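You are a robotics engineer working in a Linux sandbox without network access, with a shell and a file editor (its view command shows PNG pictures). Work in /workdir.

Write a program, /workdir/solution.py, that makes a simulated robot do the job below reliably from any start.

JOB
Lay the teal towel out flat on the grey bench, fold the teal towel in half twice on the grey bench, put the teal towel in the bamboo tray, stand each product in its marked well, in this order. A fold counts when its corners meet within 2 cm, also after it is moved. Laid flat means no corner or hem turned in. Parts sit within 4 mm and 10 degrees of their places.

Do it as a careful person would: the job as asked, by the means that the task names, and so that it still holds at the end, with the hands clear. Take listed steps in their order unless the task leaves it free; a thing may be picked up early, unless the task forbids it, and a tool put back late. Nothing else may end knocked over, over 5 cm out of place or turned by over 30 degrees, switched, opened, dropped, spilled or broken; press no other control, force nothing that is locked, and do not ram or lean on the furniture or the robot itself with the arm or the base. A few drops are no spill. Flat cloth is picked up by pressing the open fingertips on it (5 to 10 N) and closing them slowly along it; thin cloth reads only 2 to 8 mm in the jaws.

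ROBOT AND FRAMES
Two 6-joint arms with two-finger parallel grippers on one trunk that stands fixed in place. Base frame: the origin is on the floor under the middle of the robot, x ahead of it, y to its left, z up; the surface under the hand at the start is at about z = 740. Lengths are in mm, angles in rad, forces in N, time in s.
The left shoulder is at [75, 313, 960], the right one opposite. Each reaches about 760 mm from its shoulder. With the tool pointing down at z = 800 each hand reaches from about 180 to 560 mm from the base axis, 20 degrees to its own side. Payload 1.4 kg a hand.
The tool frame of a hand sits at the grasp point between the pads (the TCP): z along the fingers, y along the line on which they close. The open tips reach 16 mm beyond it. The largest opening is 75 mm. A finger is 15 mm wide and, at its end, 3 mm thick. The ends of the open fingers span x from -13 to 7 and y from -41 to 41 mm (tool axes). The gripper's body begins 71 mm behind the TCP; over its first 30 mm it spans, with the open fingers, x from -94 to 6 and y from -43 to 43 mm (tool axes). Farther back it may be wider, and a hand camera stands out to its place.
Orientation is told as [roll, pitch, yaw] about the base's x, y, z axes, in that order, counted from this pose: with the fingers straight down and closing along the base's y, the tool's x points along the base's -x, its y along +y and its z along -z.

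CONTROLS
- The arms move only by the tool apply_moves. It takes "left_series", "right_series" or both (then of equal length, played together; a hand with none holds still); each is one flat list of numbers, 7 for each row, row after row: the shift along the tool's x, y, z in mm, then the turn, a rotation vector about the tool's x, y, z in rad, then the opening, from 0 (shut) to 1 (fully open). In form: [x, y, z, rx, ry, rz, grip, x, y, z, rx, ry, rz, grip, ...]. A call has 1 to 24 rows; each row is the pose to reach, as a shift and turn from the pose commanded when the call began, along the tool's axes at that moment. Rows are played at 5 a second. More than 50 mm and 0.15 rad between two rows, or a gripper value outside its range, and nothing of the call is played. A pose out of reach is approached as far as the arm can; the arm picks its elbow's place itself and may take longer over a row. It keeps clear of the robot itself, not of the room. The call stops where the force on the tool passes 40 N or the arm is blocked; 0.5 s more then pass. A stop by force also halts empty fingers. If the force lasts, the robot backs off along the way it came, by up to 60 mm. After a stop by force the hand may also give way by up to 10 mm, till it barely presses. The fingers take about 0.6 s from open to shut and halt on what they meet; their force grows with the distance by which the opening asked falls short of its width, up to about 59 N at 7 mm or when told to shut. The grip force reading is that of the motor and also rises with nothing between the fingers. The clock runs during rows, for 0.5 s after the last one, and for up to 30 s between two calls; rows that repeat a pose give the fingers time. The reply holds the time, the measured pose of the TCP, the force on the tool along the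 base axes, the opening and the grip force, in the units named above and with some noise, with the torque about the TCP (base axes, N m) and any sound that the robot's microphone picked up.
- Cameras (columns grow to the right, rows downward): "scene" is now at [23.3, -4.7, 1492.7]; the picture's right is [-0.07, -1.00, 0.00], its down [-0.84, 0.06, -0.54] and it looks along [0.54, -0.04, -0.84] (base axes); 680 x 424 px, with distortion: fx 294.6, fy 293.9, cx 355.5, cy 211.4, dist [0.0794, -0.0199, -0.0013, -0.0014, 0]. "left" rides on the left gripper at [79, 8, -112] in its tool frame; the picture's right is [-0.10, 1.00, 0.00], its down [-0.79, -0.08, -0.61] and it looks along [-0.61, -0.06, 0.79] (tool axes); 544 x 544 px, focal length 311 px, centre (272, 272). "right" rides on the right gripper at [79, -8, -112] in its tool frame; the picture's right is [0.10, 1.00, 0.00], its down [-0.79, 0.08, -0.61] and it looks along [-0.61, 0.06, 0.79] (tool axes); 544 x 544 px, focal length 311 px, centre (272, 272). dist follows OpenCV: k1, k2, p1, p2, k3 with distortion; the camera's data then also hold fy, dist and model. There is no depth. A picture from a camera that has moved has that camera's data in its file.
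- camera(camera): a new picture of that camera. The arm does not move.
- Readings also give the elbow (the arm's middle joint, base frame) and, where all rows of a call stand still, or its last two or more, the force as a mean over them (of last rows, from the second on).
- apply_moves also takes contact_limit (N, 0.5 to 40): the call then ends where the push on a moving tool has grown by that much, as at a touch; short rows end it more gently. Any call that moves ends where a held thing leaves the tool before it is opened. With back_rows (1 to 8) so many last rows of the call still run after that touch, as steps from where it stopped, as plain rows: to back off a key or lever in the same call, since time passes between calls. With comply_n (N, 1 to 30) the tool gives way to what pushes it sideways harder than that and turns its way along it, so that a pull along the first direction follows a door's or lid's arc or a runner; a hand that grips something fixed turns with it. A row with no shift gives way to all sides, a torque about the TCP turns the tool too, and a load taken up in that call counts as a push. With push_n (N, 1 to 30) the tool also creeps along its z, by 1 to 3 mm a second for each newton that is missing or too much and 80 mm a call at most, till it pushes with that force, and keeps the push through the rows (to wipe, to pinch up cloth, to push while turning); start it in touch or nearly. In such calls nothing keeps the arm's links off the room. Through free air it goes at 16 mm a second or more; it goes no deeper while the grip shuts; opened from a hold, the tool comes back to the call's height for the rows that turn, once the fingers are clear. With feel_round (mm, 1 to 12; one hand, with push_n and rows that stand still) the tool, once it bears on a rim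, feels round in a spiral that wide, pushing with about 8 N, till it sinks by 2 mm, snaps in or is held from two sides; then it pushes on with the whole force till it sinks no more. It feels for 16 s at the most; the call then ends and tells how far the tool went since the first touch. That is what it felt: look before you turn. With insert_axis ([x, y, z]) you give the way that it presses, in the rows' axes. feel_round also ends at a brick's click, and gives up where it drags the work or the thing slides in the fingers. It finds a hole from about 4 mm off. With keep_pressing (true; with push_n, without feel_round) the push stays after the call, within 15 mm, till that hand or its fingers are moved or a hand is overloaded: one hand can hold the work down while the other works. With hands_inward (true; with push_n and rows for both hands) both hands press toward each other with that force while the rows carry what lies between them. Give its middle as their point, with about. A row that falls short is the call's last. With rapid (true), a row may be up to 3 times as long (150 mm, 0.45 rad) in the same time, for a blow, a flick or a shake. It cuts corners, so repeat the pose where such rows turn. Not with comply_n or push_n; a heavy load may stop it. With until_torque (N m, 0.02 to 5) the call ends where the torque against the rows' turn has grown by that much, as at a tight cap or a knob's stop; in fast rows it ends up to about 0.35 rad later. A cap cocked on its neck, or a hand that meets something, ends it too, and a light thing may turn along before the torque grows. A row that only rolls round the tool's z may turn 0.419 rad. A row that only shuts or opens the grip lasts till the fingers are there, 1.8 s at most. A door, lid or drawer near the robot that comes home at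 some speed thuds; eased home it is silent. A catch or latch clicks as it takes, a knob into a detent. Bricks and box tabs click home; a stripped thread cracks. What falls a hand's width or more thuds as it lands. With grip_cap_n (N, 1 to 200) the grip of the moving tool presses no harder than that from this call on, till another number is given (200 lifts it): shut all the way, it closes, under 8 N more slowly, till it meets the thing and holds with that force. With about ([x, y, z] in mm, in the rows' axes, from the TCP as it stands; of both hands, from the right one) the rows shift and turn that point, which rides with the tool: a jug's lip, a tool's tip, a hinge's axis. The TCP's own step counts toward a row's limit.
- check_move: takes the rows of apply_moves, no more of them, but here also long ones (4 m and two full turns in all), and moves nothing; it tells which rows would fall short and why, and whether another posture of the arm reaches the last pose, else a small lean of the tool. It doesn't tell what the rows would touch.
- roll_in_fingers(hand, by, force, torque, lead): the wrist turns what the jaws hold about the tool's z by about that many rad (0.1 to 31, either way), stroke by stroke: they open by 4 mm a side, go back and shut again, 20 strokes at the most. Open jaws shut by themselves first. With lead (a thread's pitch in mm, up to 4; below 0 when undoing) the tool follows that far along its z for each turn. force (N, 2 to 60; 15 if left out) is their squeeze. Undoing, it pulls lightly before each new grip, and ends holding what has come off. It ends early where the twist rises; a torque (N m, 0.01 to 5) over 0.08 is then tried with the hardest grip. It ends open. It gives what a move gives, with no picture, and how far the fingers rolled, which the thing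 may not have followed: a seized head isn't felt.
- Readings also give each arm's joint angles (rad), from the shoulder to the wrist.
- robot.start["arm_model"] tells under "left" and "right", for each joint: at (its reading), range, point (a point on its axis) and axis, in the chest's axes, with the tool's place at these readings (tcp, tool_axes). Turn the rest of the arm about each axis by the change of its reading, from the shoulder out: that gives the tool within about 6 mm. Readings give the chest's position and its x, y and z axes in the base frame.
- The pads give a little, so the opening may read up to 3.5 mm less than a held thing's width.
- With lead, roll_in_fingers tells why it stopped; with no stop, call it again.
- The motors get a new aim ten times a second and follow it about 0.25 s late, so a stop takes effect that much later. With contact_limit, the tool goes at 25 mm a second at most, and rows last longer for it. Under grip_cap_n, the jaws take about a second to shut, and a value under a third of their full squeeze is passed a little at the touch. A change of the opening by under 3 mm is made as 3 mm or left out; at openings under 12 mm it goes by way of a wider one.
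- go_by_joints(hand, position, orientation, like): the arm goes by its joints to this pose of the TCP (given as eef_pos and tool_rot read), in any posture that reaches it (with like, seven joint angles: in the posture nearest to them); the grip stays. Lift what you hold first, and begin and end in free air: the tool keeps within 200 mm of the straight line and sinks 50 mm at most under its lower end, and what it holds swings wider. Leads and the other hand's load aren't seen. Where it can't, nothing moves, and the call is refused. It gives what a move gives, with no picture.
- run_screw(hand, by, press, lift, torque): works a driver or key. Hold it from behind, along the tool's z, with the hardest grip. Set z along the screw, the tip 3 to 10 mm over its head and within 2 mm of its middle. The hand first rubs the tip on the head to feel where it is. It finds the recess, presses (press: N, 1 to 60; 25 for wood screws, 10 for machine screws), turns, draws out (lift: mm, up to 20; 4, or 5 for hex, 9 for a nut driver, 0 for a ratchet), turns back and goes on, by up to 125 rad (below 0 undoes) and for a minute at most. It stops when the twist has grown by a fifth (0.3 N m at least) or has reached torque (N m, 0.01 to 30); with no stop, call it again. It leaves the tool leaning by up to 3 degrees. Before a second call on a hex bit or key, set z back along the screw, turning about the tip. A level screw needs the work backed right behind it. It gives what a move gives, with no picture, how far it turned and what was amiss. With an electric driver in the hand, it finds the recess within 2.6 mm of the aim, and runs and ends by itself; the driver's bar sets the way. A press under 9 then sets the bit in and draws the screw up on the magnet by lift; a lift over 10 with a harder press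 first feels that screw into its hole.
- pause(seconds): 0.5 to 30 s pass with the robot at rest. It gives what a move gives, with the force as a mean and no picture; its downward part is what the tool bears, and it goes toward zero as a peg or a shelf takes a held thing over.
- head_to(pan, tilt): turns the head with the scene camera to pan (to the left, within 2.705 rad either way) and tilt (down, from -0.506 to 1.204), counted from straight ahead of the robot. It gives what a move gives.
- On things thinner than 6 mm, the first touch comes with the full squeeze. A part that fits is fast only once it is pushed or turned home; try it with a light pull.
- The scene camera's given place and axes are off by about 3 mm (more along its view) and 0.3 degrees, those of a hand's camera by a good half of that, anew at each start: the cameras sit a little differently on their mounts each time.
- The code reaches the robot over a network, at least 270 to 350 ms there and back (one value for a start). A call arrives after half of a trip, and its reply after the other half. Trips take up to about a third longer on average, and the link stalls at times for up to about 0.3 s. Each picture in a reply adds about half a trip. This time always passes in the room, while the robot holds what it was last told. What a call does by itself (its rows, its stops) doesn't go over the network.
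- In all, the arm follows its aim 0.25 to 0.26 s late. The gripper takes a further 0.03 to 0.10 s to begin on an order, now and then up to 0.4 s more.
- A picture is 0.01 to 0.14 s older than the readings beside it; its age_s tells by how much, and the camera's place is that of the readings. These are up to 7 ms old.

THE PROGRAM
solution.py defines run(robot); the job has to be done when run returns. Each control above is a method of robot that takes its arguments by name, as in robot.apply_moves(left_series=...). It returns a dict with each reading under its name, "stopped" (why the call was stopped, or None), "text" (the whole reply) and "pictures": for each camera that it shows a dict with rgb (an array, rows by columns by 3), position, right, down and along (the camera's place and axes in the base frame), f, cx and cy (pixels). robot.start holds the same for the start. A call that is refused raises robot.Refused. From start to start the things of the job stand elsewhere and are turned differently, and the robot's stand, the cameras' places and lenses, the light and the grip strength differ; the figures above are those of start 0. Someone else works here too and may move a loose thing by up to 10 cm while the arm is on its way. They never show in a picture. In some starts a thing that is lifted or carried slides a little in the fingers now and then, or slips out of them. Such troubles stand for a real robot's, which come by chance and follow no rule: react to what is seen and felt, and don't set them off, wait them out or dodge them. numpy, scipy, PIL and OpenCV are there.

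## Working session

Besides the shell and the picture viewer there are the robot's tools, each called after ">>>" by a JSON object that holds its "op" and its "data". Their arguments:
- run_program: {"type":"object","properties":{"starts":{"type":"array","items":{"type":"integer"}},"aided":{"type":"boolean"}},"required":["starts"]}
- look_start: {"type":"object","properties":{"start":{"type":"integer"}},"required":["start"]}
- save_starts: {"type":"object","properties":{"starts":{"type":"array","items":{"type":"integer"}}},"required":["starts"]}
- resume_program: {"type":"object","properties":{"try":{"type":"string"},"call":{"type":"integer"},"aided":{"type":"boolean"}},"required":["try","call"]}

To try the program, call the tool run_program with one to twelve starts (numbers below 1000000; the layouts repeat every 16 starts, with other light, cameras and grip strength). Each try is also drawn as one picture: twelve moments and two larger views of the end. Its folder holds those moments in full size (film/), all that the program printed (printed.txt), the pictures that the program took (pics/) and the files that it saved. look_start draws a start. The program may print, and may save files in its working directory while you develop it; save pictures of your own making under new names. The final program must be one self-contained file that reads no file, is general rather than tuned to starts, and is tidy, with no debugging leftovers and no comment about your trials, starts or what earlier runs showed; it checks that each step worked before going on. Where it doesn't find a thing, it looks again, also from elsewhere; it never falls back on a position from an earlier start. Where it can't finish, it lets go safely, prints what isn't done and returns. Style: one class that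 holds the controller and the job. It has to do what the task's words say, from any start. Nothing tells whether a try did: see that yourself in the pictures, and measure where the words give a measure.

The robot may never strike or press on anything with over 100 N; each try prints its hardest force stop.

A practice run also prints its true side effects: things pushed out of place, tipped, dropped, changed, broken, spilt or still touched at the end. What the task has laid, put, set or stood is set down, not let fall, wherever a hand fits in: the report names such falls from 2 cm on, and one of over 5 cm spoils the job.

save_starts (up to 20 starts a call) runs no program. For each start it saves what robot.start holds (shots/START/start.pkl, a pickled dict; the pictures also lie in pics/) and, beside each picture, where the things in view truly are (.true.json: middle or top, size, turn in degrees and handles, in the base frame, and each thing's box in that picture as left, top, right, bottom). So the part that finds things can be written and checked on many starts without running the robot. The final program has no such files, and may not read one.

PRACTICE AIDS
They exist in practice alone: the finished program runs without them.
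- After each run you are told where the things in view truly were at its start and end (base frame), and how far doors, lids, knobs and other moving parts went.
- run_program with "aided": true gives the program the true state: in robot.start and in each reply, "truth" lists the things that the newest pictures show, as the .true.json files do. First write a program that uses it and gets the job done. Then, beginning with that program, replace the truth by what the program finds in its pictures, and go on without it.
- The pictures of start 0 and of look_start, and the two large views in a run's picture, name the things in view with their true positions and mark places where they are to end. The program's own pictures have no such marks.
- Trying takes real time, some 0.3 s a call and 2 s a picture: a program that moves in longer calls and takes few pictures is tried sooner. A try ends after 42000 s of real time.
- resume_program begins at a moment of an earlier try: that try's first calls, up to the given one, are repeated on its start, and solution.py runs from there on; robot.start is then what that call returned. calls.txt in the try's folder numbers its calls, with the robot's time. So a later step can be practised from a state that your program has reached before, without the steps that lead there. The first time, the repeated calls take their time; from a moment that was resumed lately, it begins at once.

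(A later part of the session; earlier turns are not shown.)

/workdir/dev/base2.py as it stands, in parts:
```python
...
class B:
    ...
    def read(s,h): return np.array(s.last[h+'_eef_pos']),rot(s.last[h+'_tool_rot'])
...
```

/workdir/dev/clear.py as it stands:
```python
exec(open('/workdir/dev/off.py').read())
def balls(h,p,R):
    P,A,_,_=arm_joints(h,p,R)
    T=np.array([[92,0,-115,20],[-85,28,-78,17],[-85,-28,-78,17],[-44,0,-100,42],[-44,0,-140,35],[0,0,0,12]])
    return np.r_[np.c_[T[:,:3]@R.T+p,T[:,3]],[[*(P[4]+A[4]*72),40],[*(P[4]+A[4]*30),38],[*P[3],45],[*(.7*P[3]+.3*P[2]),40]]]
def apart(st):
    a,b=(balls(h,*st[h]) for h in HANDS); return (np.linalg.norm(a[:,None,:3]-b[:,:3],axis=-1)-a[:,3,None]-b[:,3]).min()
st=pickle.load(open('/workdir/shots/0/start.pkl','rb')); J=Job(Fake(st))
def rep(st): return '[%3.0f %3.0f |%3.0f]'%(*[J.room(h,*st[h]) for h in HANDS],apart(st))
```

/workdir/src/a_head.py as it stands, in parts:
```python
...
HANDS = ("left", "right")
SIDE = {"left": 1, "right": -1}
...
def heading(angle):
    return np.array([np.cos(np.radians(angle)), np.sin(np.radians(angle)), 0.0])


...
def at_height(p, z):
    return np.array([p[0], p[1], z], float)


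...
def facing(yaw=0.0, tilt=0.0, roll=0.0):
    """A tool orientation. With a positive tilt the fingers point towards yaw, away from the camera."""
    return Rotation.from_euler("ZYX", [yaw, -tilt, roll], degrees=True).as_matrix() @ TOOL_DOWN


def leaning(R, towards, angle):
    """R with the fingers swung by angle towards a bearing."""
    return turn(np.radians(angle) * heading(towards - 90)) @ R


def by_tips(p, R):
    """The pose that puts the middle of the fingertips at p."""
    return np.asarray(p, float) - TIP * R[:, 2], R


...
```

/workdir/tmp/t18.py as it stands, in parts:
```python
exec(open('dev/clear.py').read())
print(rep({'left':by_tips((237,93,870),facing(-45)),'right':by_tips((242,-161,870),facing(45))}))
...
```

>>> {"op": "run_program", "data": {"starts": [0,3,7,9,11,13], "aided": true}}

```text
start 0: the program ran to its end; ended at 302 s after 106 calls; force stops 0; side effects: none; picture: runs/021_start0/film.png
truly, at the start (base frame, mm): teal towel middle [404.0, 1.0, 758.0], its own corners [[280.0, -23.0, 743.0], [403.0, -98.0, 743.0], [526.0, -28.0, 743.0], [370.0, 110.0, 743.0]], 35% lying open; grey bench top [600.0, -55.0, 740.0], turned -90.0 degrees; facial tray top [399.0, -414.0, 745.0], turned -112.0 degrees; facial caddy middle [657.0, 210.0, 750.0], turned 38.0 degrees; small cleanser bottle middle [473.0, 266.0, 792.0], turned -85.0 degrees; small toner bottle middle [478.0, 198.0, 788.0], turned -85.0 degrees; small serum bottle middle [467.0, 334.0, 781.0], turned -85.0 degrees; small mask jar middle [410.0, 193.0, 769.0], turned -85.0 degrees; small cream jar middle [399.0, 328.0, 768.0], turned -85.0 degrees; small eye gel vial middle [405.0, 261.0, 776.0], turned -85.0 degrees; goods board middle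 [439.0, 263.0, 744.0], turned -85.0 degrees; bamboo tray middle [399.0, -414.0, 751.0], turned -112.0 degrees
truly, at the end (base frame, mm): teal towel middle [375.0, -17.0, 744.0], its own corners [[238.0, -170.0, 752.0], [521.0, -167.0, 743.0], [520.0, 136.0, 743.0], [224.0, 131.0, 743.0]], 94% lying open; grey bench top [600.0, -55.0, 740.0], turned -90.0 degrees; facial tray top [399.0, -414.0, 745.0], turned -112.0 degrees; facial caddy middle [657.0, 210.0, 750.0], turned 38.0 degrees; small cleanser bottle middle [473.0, 266.0, 792.0], turned -85.0 degrees; small toner bottle middle [478.0, 198.0, 788.0], turned -85.0 degrees; small serum bottle middle [467.0, 334.0, 781.0], turned -85.0 degrees; small mask jar middle [410.0, 193.0, 769.0], turned -85.0 degrees; small cream jar middle [399.0, 328.0, 768.0], turned -85.0 degrees; small eye gel vial middle [405.0, 261.0, 776.0], turned -85.0 degrees; bamboo tray middle [399.0, -414.0, 751.0], turned -112.0 degrees; goods board middle [439.0, 263.0, 744.0], turned -85.0 degrees
True -21 [[206.0, -165.0, 751.0], [512.0, -170.0, 743.0], [504.0, 145.0, 743.0], [200.0, 132.0, 743.0]] 0.96

start 3: the program ran to its end; ended at 261 s after 106 calls; force stops 0; side effects: none; picture: runs/021_start3/film.png
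truly, at the start (base frame, mm): teal towel middle [404.0, 1.0, 758.0], its own corners [[280.0, -23.0, 743.0], [403.0, -98.0, 743.0], [526.0, -28.0, 743.0], [370.0, 110.0, 743.0]], 35% lying open; grey bench top [600.0, -55.0, 740.0], turned -90.0 degrees; facial tray top [434.0, -433.0, 745.0], turned -121.0 degrees; facial caddy middle [641.0, 126.0, 750.0], turned -130.0 degrees; small cleanser bottle middle [475.0, 276.0, 792.0], turned -84.0 degrees; small toner bottle middle [482.0, 208.0, 788.0], turned -84.0 degrees; small serum bottle middle [467.0, 343.0, 781.0], turned -84.0 degrees; small mask jar middle [415.0, 201.0, 769.0], turned -84.0 degrees; small cream jar middle [399.0, 336.0, 768.0], turned -84.0 degrees; small eye gel vial middle [407.0, 268.0, 776.0], turned -84.0 degrees; goods board middle [441.0, 272.0, 744.0], turned -84.0 degrees
truly, at the end (base frame, mm): teal towel middle [366.0, -24.0, 744.0], its own corners [[241.0, -199.0, 751.0], [520.0, -164.0, 743.0], [500.0, 149.0, 743.0], [193.0, 102.0, 743.0]], 95% lying open; grey bench top [600.0, -55.0, 740.0], turned -90.0 degrees; facial tray top [434.0, -433.0, 745.0], turned -121.0 degrees; facial caddy middle [641.0, 126.0, 750.0], turned -130.0 degrees; small cleanser bottle middle [475.0, 276.0, 792.0], turned -84.0 degrees; small toner bottle middle [482.0, 208.0, 788.0], turned -84.0 degrees; small serum bottle middle [467.0, 343.0, 781.0], turned -84.0 degrees; small mask jar middle [415.0, 201.0, 769.0], turned -84.0 degrees; small cream jar middle [399.0, 336.0, 768.0], turned -84.0 degrees; small eye gel vial middle [407.0, 268.0, 776.0], turned -84.0 degrees; bamboo tray middle [434.0, -433.0, 751.0], turned -121.0 degrees; goods board middle [441.0, 272.0, 744.0],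 turned -84.0 degrees
True -20 [[218.0, -166.0, 749.0], [520.0, -171.0, 743.0], [512.0, 144.0, 743.0], [210.0, 137.0, 743.0]] 0.98

start 7: the program ran to its end; ended at 284 s after 114 calls; force stops 0; side effects: none; picture: runs/021_start7/film.png
truly, at the start (base frame, mm): teal towel middle [404.0, 1.0, 758.0], its own corners [[280.0, -23.0, 743.0], [403.0, -98.0, 743.0], [526.0, -28.0, 743.0], [370.0, 110.0, 743.0]], 35% lying open; grey bench top [600.0, -55.0, 740.0], turned -90.0 degrees; facial tray top [343.0, -437.0, 745.0], turned -107.0 degrees; facial caddy middle [676.0, 226.0, 750.0], turned -130.0 degrees; small cleanser bottle middle [477.0, 212.0, 792.0], turned -97.0 degrees; small toner bottle middle [470.0, 144.0, 788.0], turned -97.0 degrees; small serum bottle middle [494.0, 355.0, 773.0], turned -131.0 degrees; small mask jar middle [402.0, 152.0, 769.0], turned -97.0 degrees; small cream jar middle [418.0, 287.0, 768.0], turned -97.0 degrees; small eye gel vial middle [410.0, 219.0, 776.0], turned -97.0 degrees; goods board middle [444.0, 216.0, 744.0], turned -97.0 degrees
truly, at the end (base frame, mm): teal towel middle [382.0, -56.0, 744.0], its own corners [[262.0, -237.0, 751.0], [557.0, -180.0, 743.0], [491.0, 124.0, 758.0], [210.0, 64.0, 743.0]], 96% lying open; grey bench top [600.0, -55.0, 740.0], turned -90.0 degrees; facial tray top [343.0, -437.0, 745.0], turned -107.0 degrees; facial caddy middle [676.0, 226.0, 750.0], turned -130.0 degrees; small cleanser bottle middle [477.0, 212.0, 792.0], turned -97.0 degrees; small toner bottle middle [470.0, 144.0, 788.0], turned -97.0 degrees; small serum bottle middle [494.0, 355.0, 773.0], turned -131.0 degrees; small mask jar middle [402.0, 152.0, 769.0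], turned -97.0 degrees; small cream jar middle [418.0, 287.0, 768.0], turned -97.0 degrees; small eye gel vial middle [410.0, 219.0, 776.0], turned -97.0 degrees; bamboo tray middle [343.0, -437.0, 751.0], turned -107.0 degrees; goods board middle [444.0, 216.0, 744.0], turned -97.0 degrees
True -69 [[215.0, -208.0, 756.0], [511.0, -188.0, 743.0], [478.0, 118.0, 756.0], [182.0, 52.0, 743.0]] 0.87

start 9: the program ran to its end; ended at 298 s after 114 calls; force stops 0; side effects: none; picture: runs/021_start9/film.png
truly, at the start (base frame, mm): teal towel middle [404.0, -49.0, 758.0], its own corners [[280.0, -73.0, 743.0], [403.0, -148.0, 743.0], [526.0, -78.0, 743.0], [370.0, 60.0, 743.0]], 35% lying open; grey bench top [600.0, -105.0, 740.0], turned -90.0 degrees; facial tray top [383.0, -418.0, 745.0], turned -87.0 degrees; facial caddy middle [637.0, 105.0, 750.0], turned -6.0 degrees; small cleanser bottle middle [482.0, 204.0, 792.0], turned -89.0 degrees; small toner bottle middle [483.0, 136.0, 788.0], turned -89.0 degrees; small serum bottle middle [480.0, 272.0, 781.0], turned -89.0 degrees; small mask jar middle [415.0, 135.0, 769.0], turned -89.0 degrees; small cream jar middle [412.0, 271.0, 768.0], turned -89.0 degrees; small eye gel vial middle [414.0, 203.0, 776.0], turned -89.0 degrees; bamboo tray middle [383.0, -418.0, 751.0], turned -87.0 degrees; goods board middle [448.0, 204.0, 744.0], turned -89.0 degrees
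truly, at the end (base frame, mm): teal towel middle [362.0, -65.0, 745.0], its own corners [[256.0, -253.0, 753.0], [538.0, -179.0, 743.0], [468.0, 112.0, 755.0], [188.0, 46.0, 743.0]], 92% lying open; grey bench top [600.0, -105.0, 740.0], turned -90.0 degrees; facial tray top [383.0, -418.0, 745.0], turned -87.0 degrees; facial caddy middle [637.0, 105.0, 750.0], turned -6.0 degrees; small cleanser bottle middle [482.0, 204.0, 792.0], turned -89.0 degrees; small toner bottle middle [483.0, 136.0, 788.0], turned -89.0 degrees; small serum bottle middle [480.0, 272.0, 781.0], turned -89.0 degrees; small mask jar middle [415.0, 135.0, 769.0], turned -89.0 degrees; small cream jar middle [412.0, 271.0, 768.0], turned -89.0 degrees; small eye gel vial middle [414.0, 203.0, 776.0], turned -89.0 degrees; bamboo tray middle [383.0, -418.0, 751.0], turned -87.0 degrees; goods board middle [448.0, 204.0, 744.0], turned -89.0 degrees
True -77 [[217.0, -223.0, 749.0], [523.0, -194.0, 743.0], [485.0, 117.0, 756.0], [191.0, 54.0, 743.0]] 0.92

start 11: the program ran to its end; ended at 95 s after 41 calls; force stops 0; side effects: none; picture: runs/021_start11/film.png
truly, at the start (base frame, mm): teal towel middle [404.0, 1.0, 758.0], its own corners [[280.0, -23.0, 743.0], [403.0, -98.0, 743.0], [526.0, -28.0, 743.0], [370.0, 110.0, 743.0]], 35% lying open; grey bench top [600.0, -55.0, 740.0], turned -90.0 degrees; facial tray top [324.0, -349.0, 745.0], turned -85.0 degrees; facial caddy middle [637.0, 149.0, 750.0], turned 8.0 degrees; small cleanser bottle middle [469.0, 241.0, 792.0], turned -84.0 degrees; small toner bottle middle [476.0, 174.0, 788.0], turned -84.0 degrees; small serum bottle middle [453.0, 383.0, 752.0], turned -172.0 degrees; small mask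 jar middle [408.0, 167.0, 769.0], turned -84.0 degrees; small cream jar middle [394.0, 302.0, 768.0], turned -84.0 degrees; small eye gel vial middle [401.0, 234.0, 776.0], turned -84.0 degrees; bamboo tray middle [324.0, -349.0, 751.0], turned -85.0 degrees; goods board middle [435.0, 238.0, 744.0], turned -84.0 degrees
truly, at the end (base frame, mm): teal towel middle [403.0, -20.0, 746.0], its own corners [[275.0, -176.0, 750.0], [547.0, -161.0, 743.0], [557.0, 127.0, 767.0], [248.0, 114.0, 743.0]], 87% lying open; grey bench top [600.0, -55.0, 740.0], turned -90.0 degrees; facial tray top [324.0, -349.0, 745.0], turned -85.0 degrees; facial caddy middle [637.0, 149.0, 750.0], turned 8.0 degrees; small cleanser bottle middle [469.0, 241.0, 792.0], turned -84.0 degrees; small toner bottle middle [476.0, 174.0, 788.0], turned -84.0 degrees; small serum bottle middle [453.0, 383.0, 752.0], turned -172.0 degrees; small mask jar middle [408.0, 167.0, 769.0], turned -84.0 degrees; small cream jar middle [394.0, 302.0, 768.0], turned -84.0 degrees; small eye gel vial middle [401.0, 234.0, 776.0], turned -84.0 degrees; bamboo tray middle [324.0, -349.0, 751.0], turned -85.0 degrees; goods board middle [435.0, 238.0, 744.0], turned -84.0 degrees
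False -35 [[275.0, -176.0, 750.0], [547.0, -161.0, 743.0], [557.0, 127.0, 767.0], [248.0, 114.0, 743.0]] 0.87

start 13: the program ran to its end; ended at 289 s after 114 calls; force stops 0; side effects: none; picture: runs/021_start13/film.png
truly, at the start (base frame, mm): teal towel middle [404.0, 101.0, 758.0], its own corners [[280.0, 77.0, 743.0], [403.0, 2.0, 743.0], [526.0, 72.0, 743.0], [370.0, 210.0, 743.0]], 35% lying open; grey bench top [600.0, 45.0, 740.0], turned -90.0 degrees; facial tray top [360.0, -261.0, 745.0], turned -110.0 degrees; facial caddy middle [668.0, 263.0, 750.0], turned 71.0 degrees; small cleanser bottle middle [466.0, 339.0, 792.0], turned -94.0 degrees; small toner bottle middle [461.0, 271.0, 788.0], turned -94.0 degrees; small serum bottle middle [471.0, 407.0, 781.0], turned -94.0 degrees; small mask jar middle [393.0, 276.0, 769.0], turned -94.0 degrees; small cream jar middle [373.0, 459.0, 764.0], turned 179.0 degrees; small eye gel vial middle [398.0, 344.0, 776.0], turned -94.0 degrees; bamboo tray middle [360.0, -261.0, 751.0], turned -110.0 degrees; goods board middle [432.0, 341.0, 744.0], turned -94.0 degrees
truly, at the end (base frame, mm): teal towel middle [361.0, 71.0, 744.0], its own corners [[241.0, -107.0, 750.0], [509.0, -67.0, 743.0], [499.0, 236.0, 743.0], [189.0, 192.0, 743.0]], 94% lying open; grey bench top [600.0, 45.0, 740.0], turned -90.0 degrees; facial tray top [360.0, -261.0, 745.0], turned -110.0 degrees; facial caddy middle [668.0, 263.0, 750.0], turned 71.0 degrees; small cleanser bottle middle [466.0, 339.0, 792.0], turned -94.0 degrees; small toner bottle middle [461.0, 271.0, 788.0], turned -94.0 degrees; small serum bottle middle [471.0, 407.0, 781.0], turned -94.0 degrees; small mask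 jar middle [393.0, 276.0, 769.0], turned -94.0 degrees; small cream jar middle [373.0, 459.0, 764.0], turned 179.0 degrees; small eye gel vial middle [398.0, 344.0, 776.0], turned -94.0 degrees; goods board middle [432.0, 341.0, 744.0], turned -94.0 degrees; bamboo tray middle [360.0, -261.0, 751.0], turned -110.0 degrees
True 62 [[219.0, -79.0, 755.0], [519.0, -64.0, 743.0], [493.0, 247.0, 754.0], [192.0, 195.0, 743.0]] 0.92
```

```bash
cd /workdir; grep -h PINCH runs/021*/out.txt | sort -k2,2 -k4,4n -k6,6n | cut -c7- | awk '{printf "%s %s g%s d%s i%s F%s/%s r%s => %s\n",$1,substr($2,1,1),$3,$4,$5,$7,$8,$10,$12}' | paste - - - ; grep -h '>>' runs/021*/out.txt | cut -c1-150 | sort | uniq -c; grep -h 'pinch/take_corner/spread' runs/021*/out.txt | awk '{print $4,$NF}' | tr '\n' ';'; python3 dev/grid.py 021 3,4,-1 6 260
```

```text
corner l g34 d14 i20 F13.5/12.5 r-0.2 => 21.7	corner l g34 d14 i20 F4.7/0.0 r-0.2 => 16.5	corner l g34 d9 i20 F1.1/0.0 r0.2 => 0.0
corner l g34 d9 i20 F2.3/0.0 r-0.2 => 0.0	corner l g34 d9 i20 F5.2/0.0 r-0.1 => 0.7	corner r g34 d14 i20 F19.5/15.2 r-0.2 => 21.7
corner r g34 d14 i20 F22.3/0.0 r-0.7 => 16.7	corner r g34 d9 i20 F13.3/0.0 r0.1 => 5.3	corner r g34 d9 i20 F5.1/0.0 r-0.3 => 4.9
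corner r g34 d9 i20 F5.2/0.0 r0.2 => 3.7	corner l g42 d14 i18 F17.5/12.4 r-0.1 => 3.8	corner l g42 d19 i18 F2.4/0.0 r-0.1 => 0.0
corner l g42 d19 i18 F22.4/16.8 r-0.5 => 5.2	corner l g42 d19 i18 F5.7/0.0 r-0.4 => 0.0	corner r g42 d14 i18 F21.7/15.2 r-0.6 => 5.6
corner r g42 d19 i18 F14.1/0.0 r0.1 => 3.7	corner r g42 d19 i18 F27.0/20.0 r-0.5 => 5.6	corner r g42 d19 i18 F6.7/0.0 r0.4 => 4.4
corner l g42 d14 i24 F1.6/0.0 r-0.1 => 0.0	corner l g42 d14 i24 F1.7/0.0 r0.1 => 0.0	corner l g42 d19 i24 F1.3/0.0 r-0.3 => 0.0
corner l g42 d9 i24 F1.0/0.0 r0.1 => 0.0	corner l g42 d9 i24 F1.4/0.0 r0.2 => 0.0	corner l g42 d9 i24 F11.0/8.3 r-0.2 => 0.0
corner r g42 d14 i24 F2.9/0.0 r-0.0 => 4.5	corner r g42 d14 i24 F8.1/0.0 r1.1 => 4.6	corner r g42 d19 i24 F5.2/0.0 r0.4 => 4.1
corner r g42 d9 i24 F15.7/11.2 r0.8 => 5.2	corner r g42 d9 i24 F3.3/0.0 r-0.0 => 4.9	corner r g42 d9 i24 F6.5/0.0 r0.1 => 4.1
corner l g50 d19 i26 F0.6/0.0 r-0.4 => 0.0	corner l g50 d19 i26 F1.0/0.0 r0.2 => 0.0	corner r g50 d19 i26 F3.1/0.0 r0.2 => 4.3
corner r g50 d19 i26 F7.0/0.0 r0.7 => 4.2	corner l g50 d14 i33 F2.7/0.0 r0.2 => 0.0	corner l g50 d14 i33 F7.2/0.0 r-0.4 => 0.0
corner l g50 d19 i33 F1.4/0.0 r0.1 => 0.0	corner r g50 d14 i33 F0.5/0.0 r-0.1 => 4.3	corner r g50 d14 i33 F13.8/0.0 r0.2 => 5.7
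corner r g50 d19 i33 F5.2/0.0 r-0.0 => 4.4	edge l g36 d9 i6 F5.6/9.3 r0.7 => 4.0	edge l g36 d9 i6 F6.7/8.9 r0.6 => 3.1
edge r g36 d9 i6 F5.2/10.2 r-0.3 => 4.2	edge r g36 d9 i6 F7.4/11.4 r-0.7 => 3.8	edge l g36 d9 i12 F5.9/10.1 r0.2 => 3.9
edge r g36 d9 i12 F5.6/4.0 r-0.9 => 1.7	edge l g36 d14 i22 F7.3/16.0 r0.4 => 4.6	edge l g36 d19 i22 F7.4/11.6 r0.4 => 23.5
edge r g36 d14 i22 F11.4/13.2 r-0.6 => 4.0	edge r g36 d19 i22 F9.3/16.9 r-1.2 => 21.8	edge l g44 d14 i6 F5.3/6.7 r0.5 => 3.1
edge l g44 d19 i6 F9.5/20.2 r1.1 => 7.3	edge r g44 d14 i6 F10.7/11.6 r-1.5 => 4.8	edge r g44 d19 i6 F11.9/17.7 r-0.4 => 5.7
edge l g44 d9 i12 F7.5/8.6 r0.3 => 5.2	edge r g44 d9 i12 F6.2/11.3 r-1.0 => 5.6	edge l g44 d19 i22 F10.1/17.8 r1.1 => 5.6
edge l g44 d9 i22 F5.8/10.2 r0.8 => 5.3	edge r g44 d19 i22 F10.5/19.8 r-0.8 => 5.9	edge r g44 d9 i22 F5.2/4.4 r-0.4 => 4.4
edge l g52 d14 i6 F8.7/13.2 r0.4 => 5.3	edge l g52 d19 i6 F10.9/18.0 r0.5 => 5.9	edge l g52 d19 i6 F10.9/19.0 r1.2 => 5.4
edge l g52 d19 i6 F11.4/20.3 r1.0 => 4.2	edge r g52 d14 i6 F9.4/14.4 r-0.7 => 6.2	edge r g52 d19 i6 F10.7/12.5 r-1.1 => 4.9
edge r g52 d19 i6 F11.1/20.4 r-0.7 => 4.9	edge r g52 d19 i6 F13.1/17.7 r-1.0 => 5.7	edge l g52 d19 i22 F8.3/11.0 r1.4 => 4.1
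edge r g52 d19 i22 F12.5/16.2 r-0.8 => 3.7	edge l g62 d19 i6 F10.9/19.2 r2.1 => 4.1	edge l g62 d9 i6 F5.1/9.0 r0.1 => 5.2
edge r g62 d19 i6 F12.3/12.6 r-1.4 => 6.5	edge r g62 d9 i6 F6.4/11.4 r-0.9 => 4.5	edge l g62 d14 i12 F7.1/15.9 r0.5 => 4.4
edge r g62 d14 i12 F7.9/13.4 r-0.1 => 4.4	edge l g62 d9 i22 F3.9/2.4 r0.3 => 6.8	edge l g62 d9 i22 F8.3/9.1 r0.1 => 17.2
edge r g62 d9 i22 F5.2/7.5 r-1.0 => 3.7	edge r g62 d9 i22 F7.7/10.2 r-0.6 => 19.5	edge l g75 d14 i6 F17.1/12.9 r0.8 => 25.1
edge l g75 d14 i6 F6.5/16.0 r0.4 => 4.2	edge l g75 d14 i6 F7.9/7.1 r0.9 => 26.9	edge l g75 d19 i6 F10.2/18.1 r1.6 => 4.2
edge r g75 d14 i6 F12.2/11.7 r-1.9 => 26.5	edge r g75 d14 i6 F8.5/14.4 r-0.9 => 25.2	edge r g75 d14 i6 F8.7/13.4 r-0.4 => 4.4
edge r g75 d19 i6 F13.3/20.6 r-1.0 => 4.5	edge l g75 d19 i22 F9.1/20.0 r0.9 => 4.8	edge r g75 d19 i22 F9.8/13.1 r-1.6 => 7.7
      1      >> ["left hand out of reach, approached as far as the arm can: row 1 (row 1: the arm would meet the robot's body; short by 4.0 mm and 0.0 rad)"]
      1      >> ["left hand out of reach, approached as far as the arm can: row 1 (row 1: the arm would meet the robot's body; short by 5.0 mm and 0.0 rad)"]
      1      >> ["left hand out of reach, approached as far as the arm can: row 1 (row 1: the arm would meet the robot's body; short by 7.0 mm and 0.0 rad)"]
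      1      >> ["left hand out of reach, approached as far as the arm can: row 2 (row 2: the arm would meet the robot's body; short by 10.0 mm and 0.0 rad)"]
      2      >> ["left hand out of reach, approached as far as the arm can: row 2 (row 2: the arm would meet the robot's body; short by 3.0 mm and 0.0 rad)"]
      1      >> ["left hand out of reach, approached as far as the arm can: row 2 (row 2: the arm would meet the robot's body; short by 4.0 mm and 0.0 rad)"]
      3      >> ["left hand out of reach, approached as far as the arm can: row 2 (row 2: the arm would meet the robot's body; short by 6.0 mm and 0.0 rad)"]
      1      >> ["left hand out of reach, approached as far as the arm can: row 3 (row 3: the arm would meet the robot's body; short by 10.0 mm and 0.0 rad)"]
      2      >> ["left hand out of reach, approached as far as the arm can: row 3 (row 3: the arm would meet the robot's body; short by 4.0 mm and 0.0 rad)"]
      1      >> ["left hand out of reach, approached as far as the arm can: row 3 (row 3: the arm would meet the robot's body; short by 7.0 mm and 0.0 rad)"]
      1      >> ["left hand out of reach, approached as far as the arm can: row 3 (row 3: the arm would meet the robot's body; short by 9.0 mm and 0.0 rad)"]
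      1      >> ["left hand out of reach, approached as far as the arm can: row 4 (row 4: the arm would meet the robot's body; short by 6.0 mm and 0.0 rad)"]
      1      >> ["right hand out of reach, approached as far as the arm can: row 13 (row 13: the arm would meet the robot's body; short by 2.0 mm and 0.175 ra
      1      >> ['stopped in row 20 (left hand): the held thing left the tool; the commanded pose is now the measured one']
      7      >> ['stopped in row 3 (left hand): the held thing left the tool; the commanded pose is now the measured one']
      2      >> ['stopped in row 5 (right hand): the held thing left the tool; the commanded pose is now the measured one']
      1      >> ['stopped in row 7 (left hand): the held thing left the tool; the commanded pose is now the measured one']
      2      >> ['stopped in row 7 (right hand): the held thing left the tool; the commanded pose is now the measured one']
      1      >> ['stopped in row 8 (left hand): the held thing left the tool; the commanded pose is now the measured one']
r 5.2;l 0.0;l 4.9;r 4.2;l 0.0;l 5.3;r 5.5;l 3.6;l 5.5;l 4.3;r 3.7;l 1.4;l 3.7;r 5.3;l 0.0;l 3.3;l 4.2;r 4.9;l 0.0;l 0.0;l 4.1;
```

View /workdir/tmp/a.png

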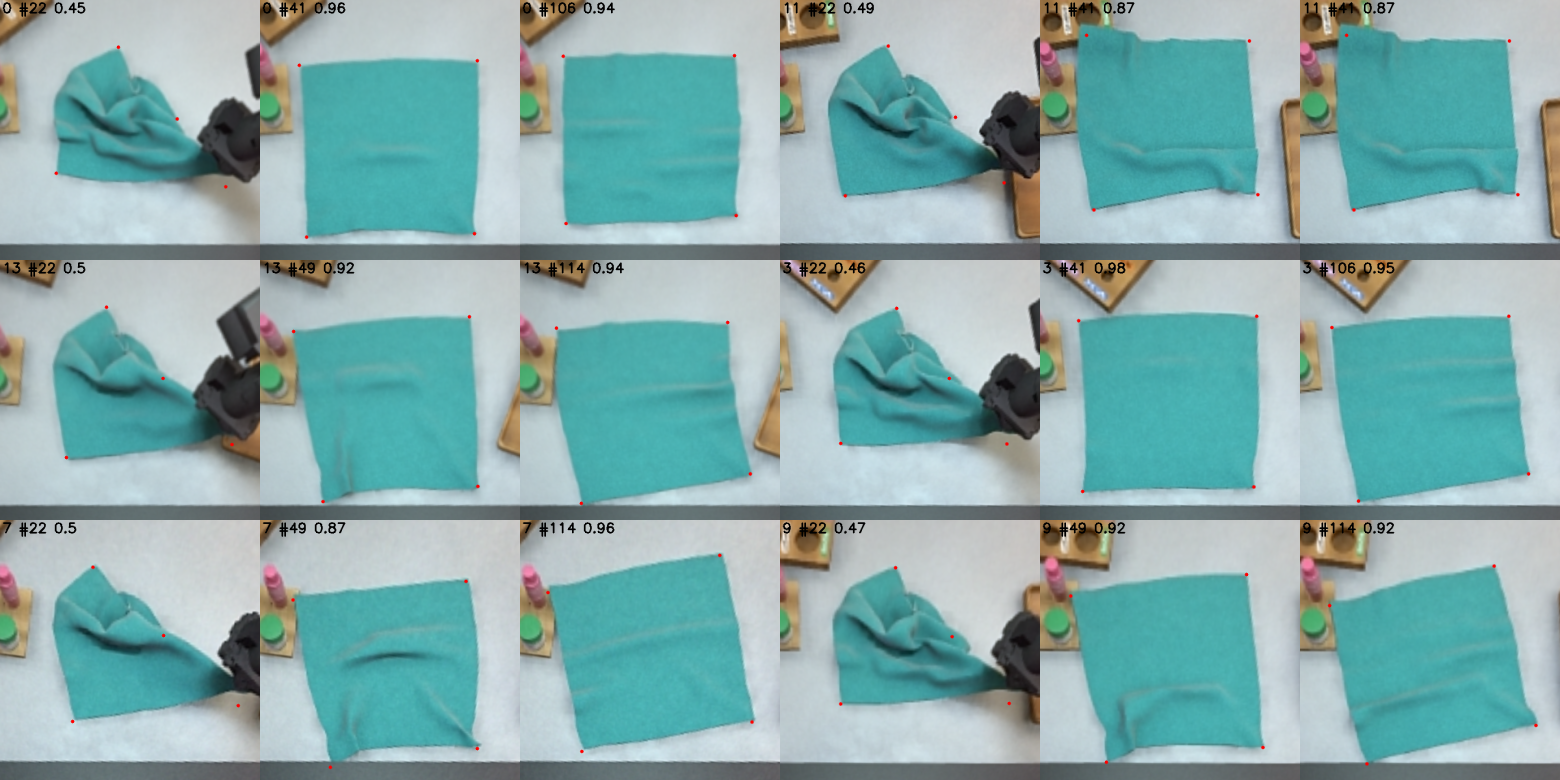

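```bash
cd /workdir; cat > tmp/t19.py <<'E'
exec(open('dev/clear.py').read())
def bar(C,half,th,z,lean,reach,twist=0):
    return {h:by_tips(at_height(C,z)+half*SIDE[h]*heading(th+90),leaning(leaning(facing(th-90*SIDE[h]+twist*(h=='left')),th-90*SIDE[h],lean),th,reach)) for h in HANDS}
print('flat end')
for lane in(-93,60):
    for x,r in((250,-8),(262,-8),(250,-15)): print(lane,x,r,rep({h:by_tips((x,lane+125*SIDE[h],745),leaning(leaning(facing(-y*SIDE[h]),-90*SIDE[h],15),0,r)) for h,y in(('left',0),('right',50))}),end=' ')
    print(rep({h:by_tips((525,lane+125*SIDE[h],1045),leaning(leaning(facing(-y*SIDE[h]),-90*SIDE[h],15),0,38)) for h,y in(('left',0),('right',50))}))
    print(' smooth',*[rep({h:by_tips((x,lane+140*SIDE[h],735),leaning(leaning(facing(-60*SIDE[h]),-90*SIDE[h],10),0,r)) for h in HANDS}) for x,r in((215,-8),(250,-8),(490,20),(530,25))])
print('fold1')
for th in(-50,-60):
  for lane in(-93,-30,60):
    for lean in(0,12):
      D=np.array([350,lane+10,0]); n=heading(th)
      print(th,lane,lean,rep(bar((358,lane),146,0,740,lean,0)),*[rep(bar(D+n*a,146,th,z,lean,r,tw)) for a,z,r,tw in((165,925,30,0),(130,880,30,0),(70,810,25,4),(25,765,20,8),(0,750,20,10))],end=' f2 ')
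      M=D+n*78; print(*[rep(bar(M,62,th+90,740,l,0)) for l in(30,)],*[rep(bar((x,lane-20),62,0,z,30,r)) for x,z,r in((470,925,30),(310,755,20))])
E
python3 tmp/t19.py
```

```text
flat end
-93 250 -8 [  1  16 |162] -93 262 -8 [  7  22 |163] -93 250 -15 [  9  23 |164] [  8  28 |165]
 smooth [  5   5 |106] [ 23  23 |106] [ 35  57 |106] [ 29  52 |106]
60 250 -8 [  1  16 |165] 60 262 -8 [  7  22 |165] 60 250 -15 [  9  23 |165] [ 22  13 |165]
 smooth [  5   5 |102] [ 23  23 |106] [ 57  42 |106] [ 52  36 |106]
fold1
-50 -93 0 [ 43  47 | 50] [-10  39 | 63] [  8  46 | 60] [ 24  22 | 60] [ 27   2 | 60] [ 28  -6 | 62] f2 [ 46  -6 | 37] [ 39  40 | 37] [ 22  14 | 37]
-50 -93 12 [ 56  41 |131] [-13  44 |129] [  5  35 |126] [ 19  12 |124] [ 22  -9 |119] [ 23 -16 |119] f2 [ 46  -6 | 37] [ 39  40 | 37] [ 22  14 | 37]
-50 -30 0 [ 54  57 | 44] [  4  32 | 60] [ 16  38 | 58] [ 18  22 | 60] [ 20   2 | 63] [ 22  -6 | 66] f2 [ 46   3 | 37] [ 52  49 | 37] [ 22  20 | 37]
-50 -30 12 [ 59  52 |131] [ -1  45 |124] [ 11  39 |123] [ 13  12 |121] [ 15  -9 |120] [ 15 -16 |121] f2 [ 46   3 | 37] [ 52  49 | 37] [ 22  20 | 37]
-50 60 0 [ 53  51 | 46] [  9  21 | 54] [  7  27 | 55] [  8  22 | 61] [  9   2 | 66] [ 10  -6 | 69] f2 [ 46  14 | 37] [ 50  54 | 37] [ 21  22 | 37]
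-50 60 12 [ 47  62 |131] [  3  37 |114] [  1  39 |116] [  1  12 |122] [  3  -9 |122] [  2 -16 |124] f2 [ 46  14 | 37] [ 50  54 | 37] [ 21  22 | 37]
-60 -93 0 [ 43  47 | 50] [-16  31 | 57] [  2  35 | 56] [ 15  22 | 60] [ 17   2 | 65] [ 18  -6 | 69] f2 [ 47   2 | 37] [ 39  40 | 37] [ 22  14 | 37]
-60 -93 12 [ 56  41 |131] [-22  43 |124] [ -5  30 |120] [ 10  12 |121] [ 12  -9 |121] [ 13 -16 |123] f2 [ 47   2 | 37] [ 39  40 | 37] [ 22  14 | 37]
-60 -30 0 [ 54  57 | 44] [ -1  24 | 55] [  8  30 | 57] [  9  22 | 63] [ 11   2 | 69] [ 12  -6 | 73] f2 [ 47  12 | 37] [ 52  49 | 37] [ 22  20 | 37]
-60 -30 12 [ 59  52 |131] [ -9  37 |109] [  3  30 |112] [  3  12 |121] [  5  -9 |125] [  5 -16 |127] f2 [ 47  12 | 37] [ 52  49 | 37] [ 22  20 | 37]
-60 60 0 [ 53  51 | 46] [  2  14 | 56] [ -0  19 | 61] [ -0  22 | 69] [  0   2 | 75] [  0  -6 | 75] f2 [ 47  25 | 37] [ 50  54 | 37] [ 21  22 | 37]
-60 60 12 [ 47  62 |131] [ -4  27 | 98] [ -7  30 |106] [ -7  12 |121] [ -6  -9 |128] [ -7 -16 |128] f2 [ 47  25 | 37] [ 50  54 | 37] [ 21  22 | 37]
```

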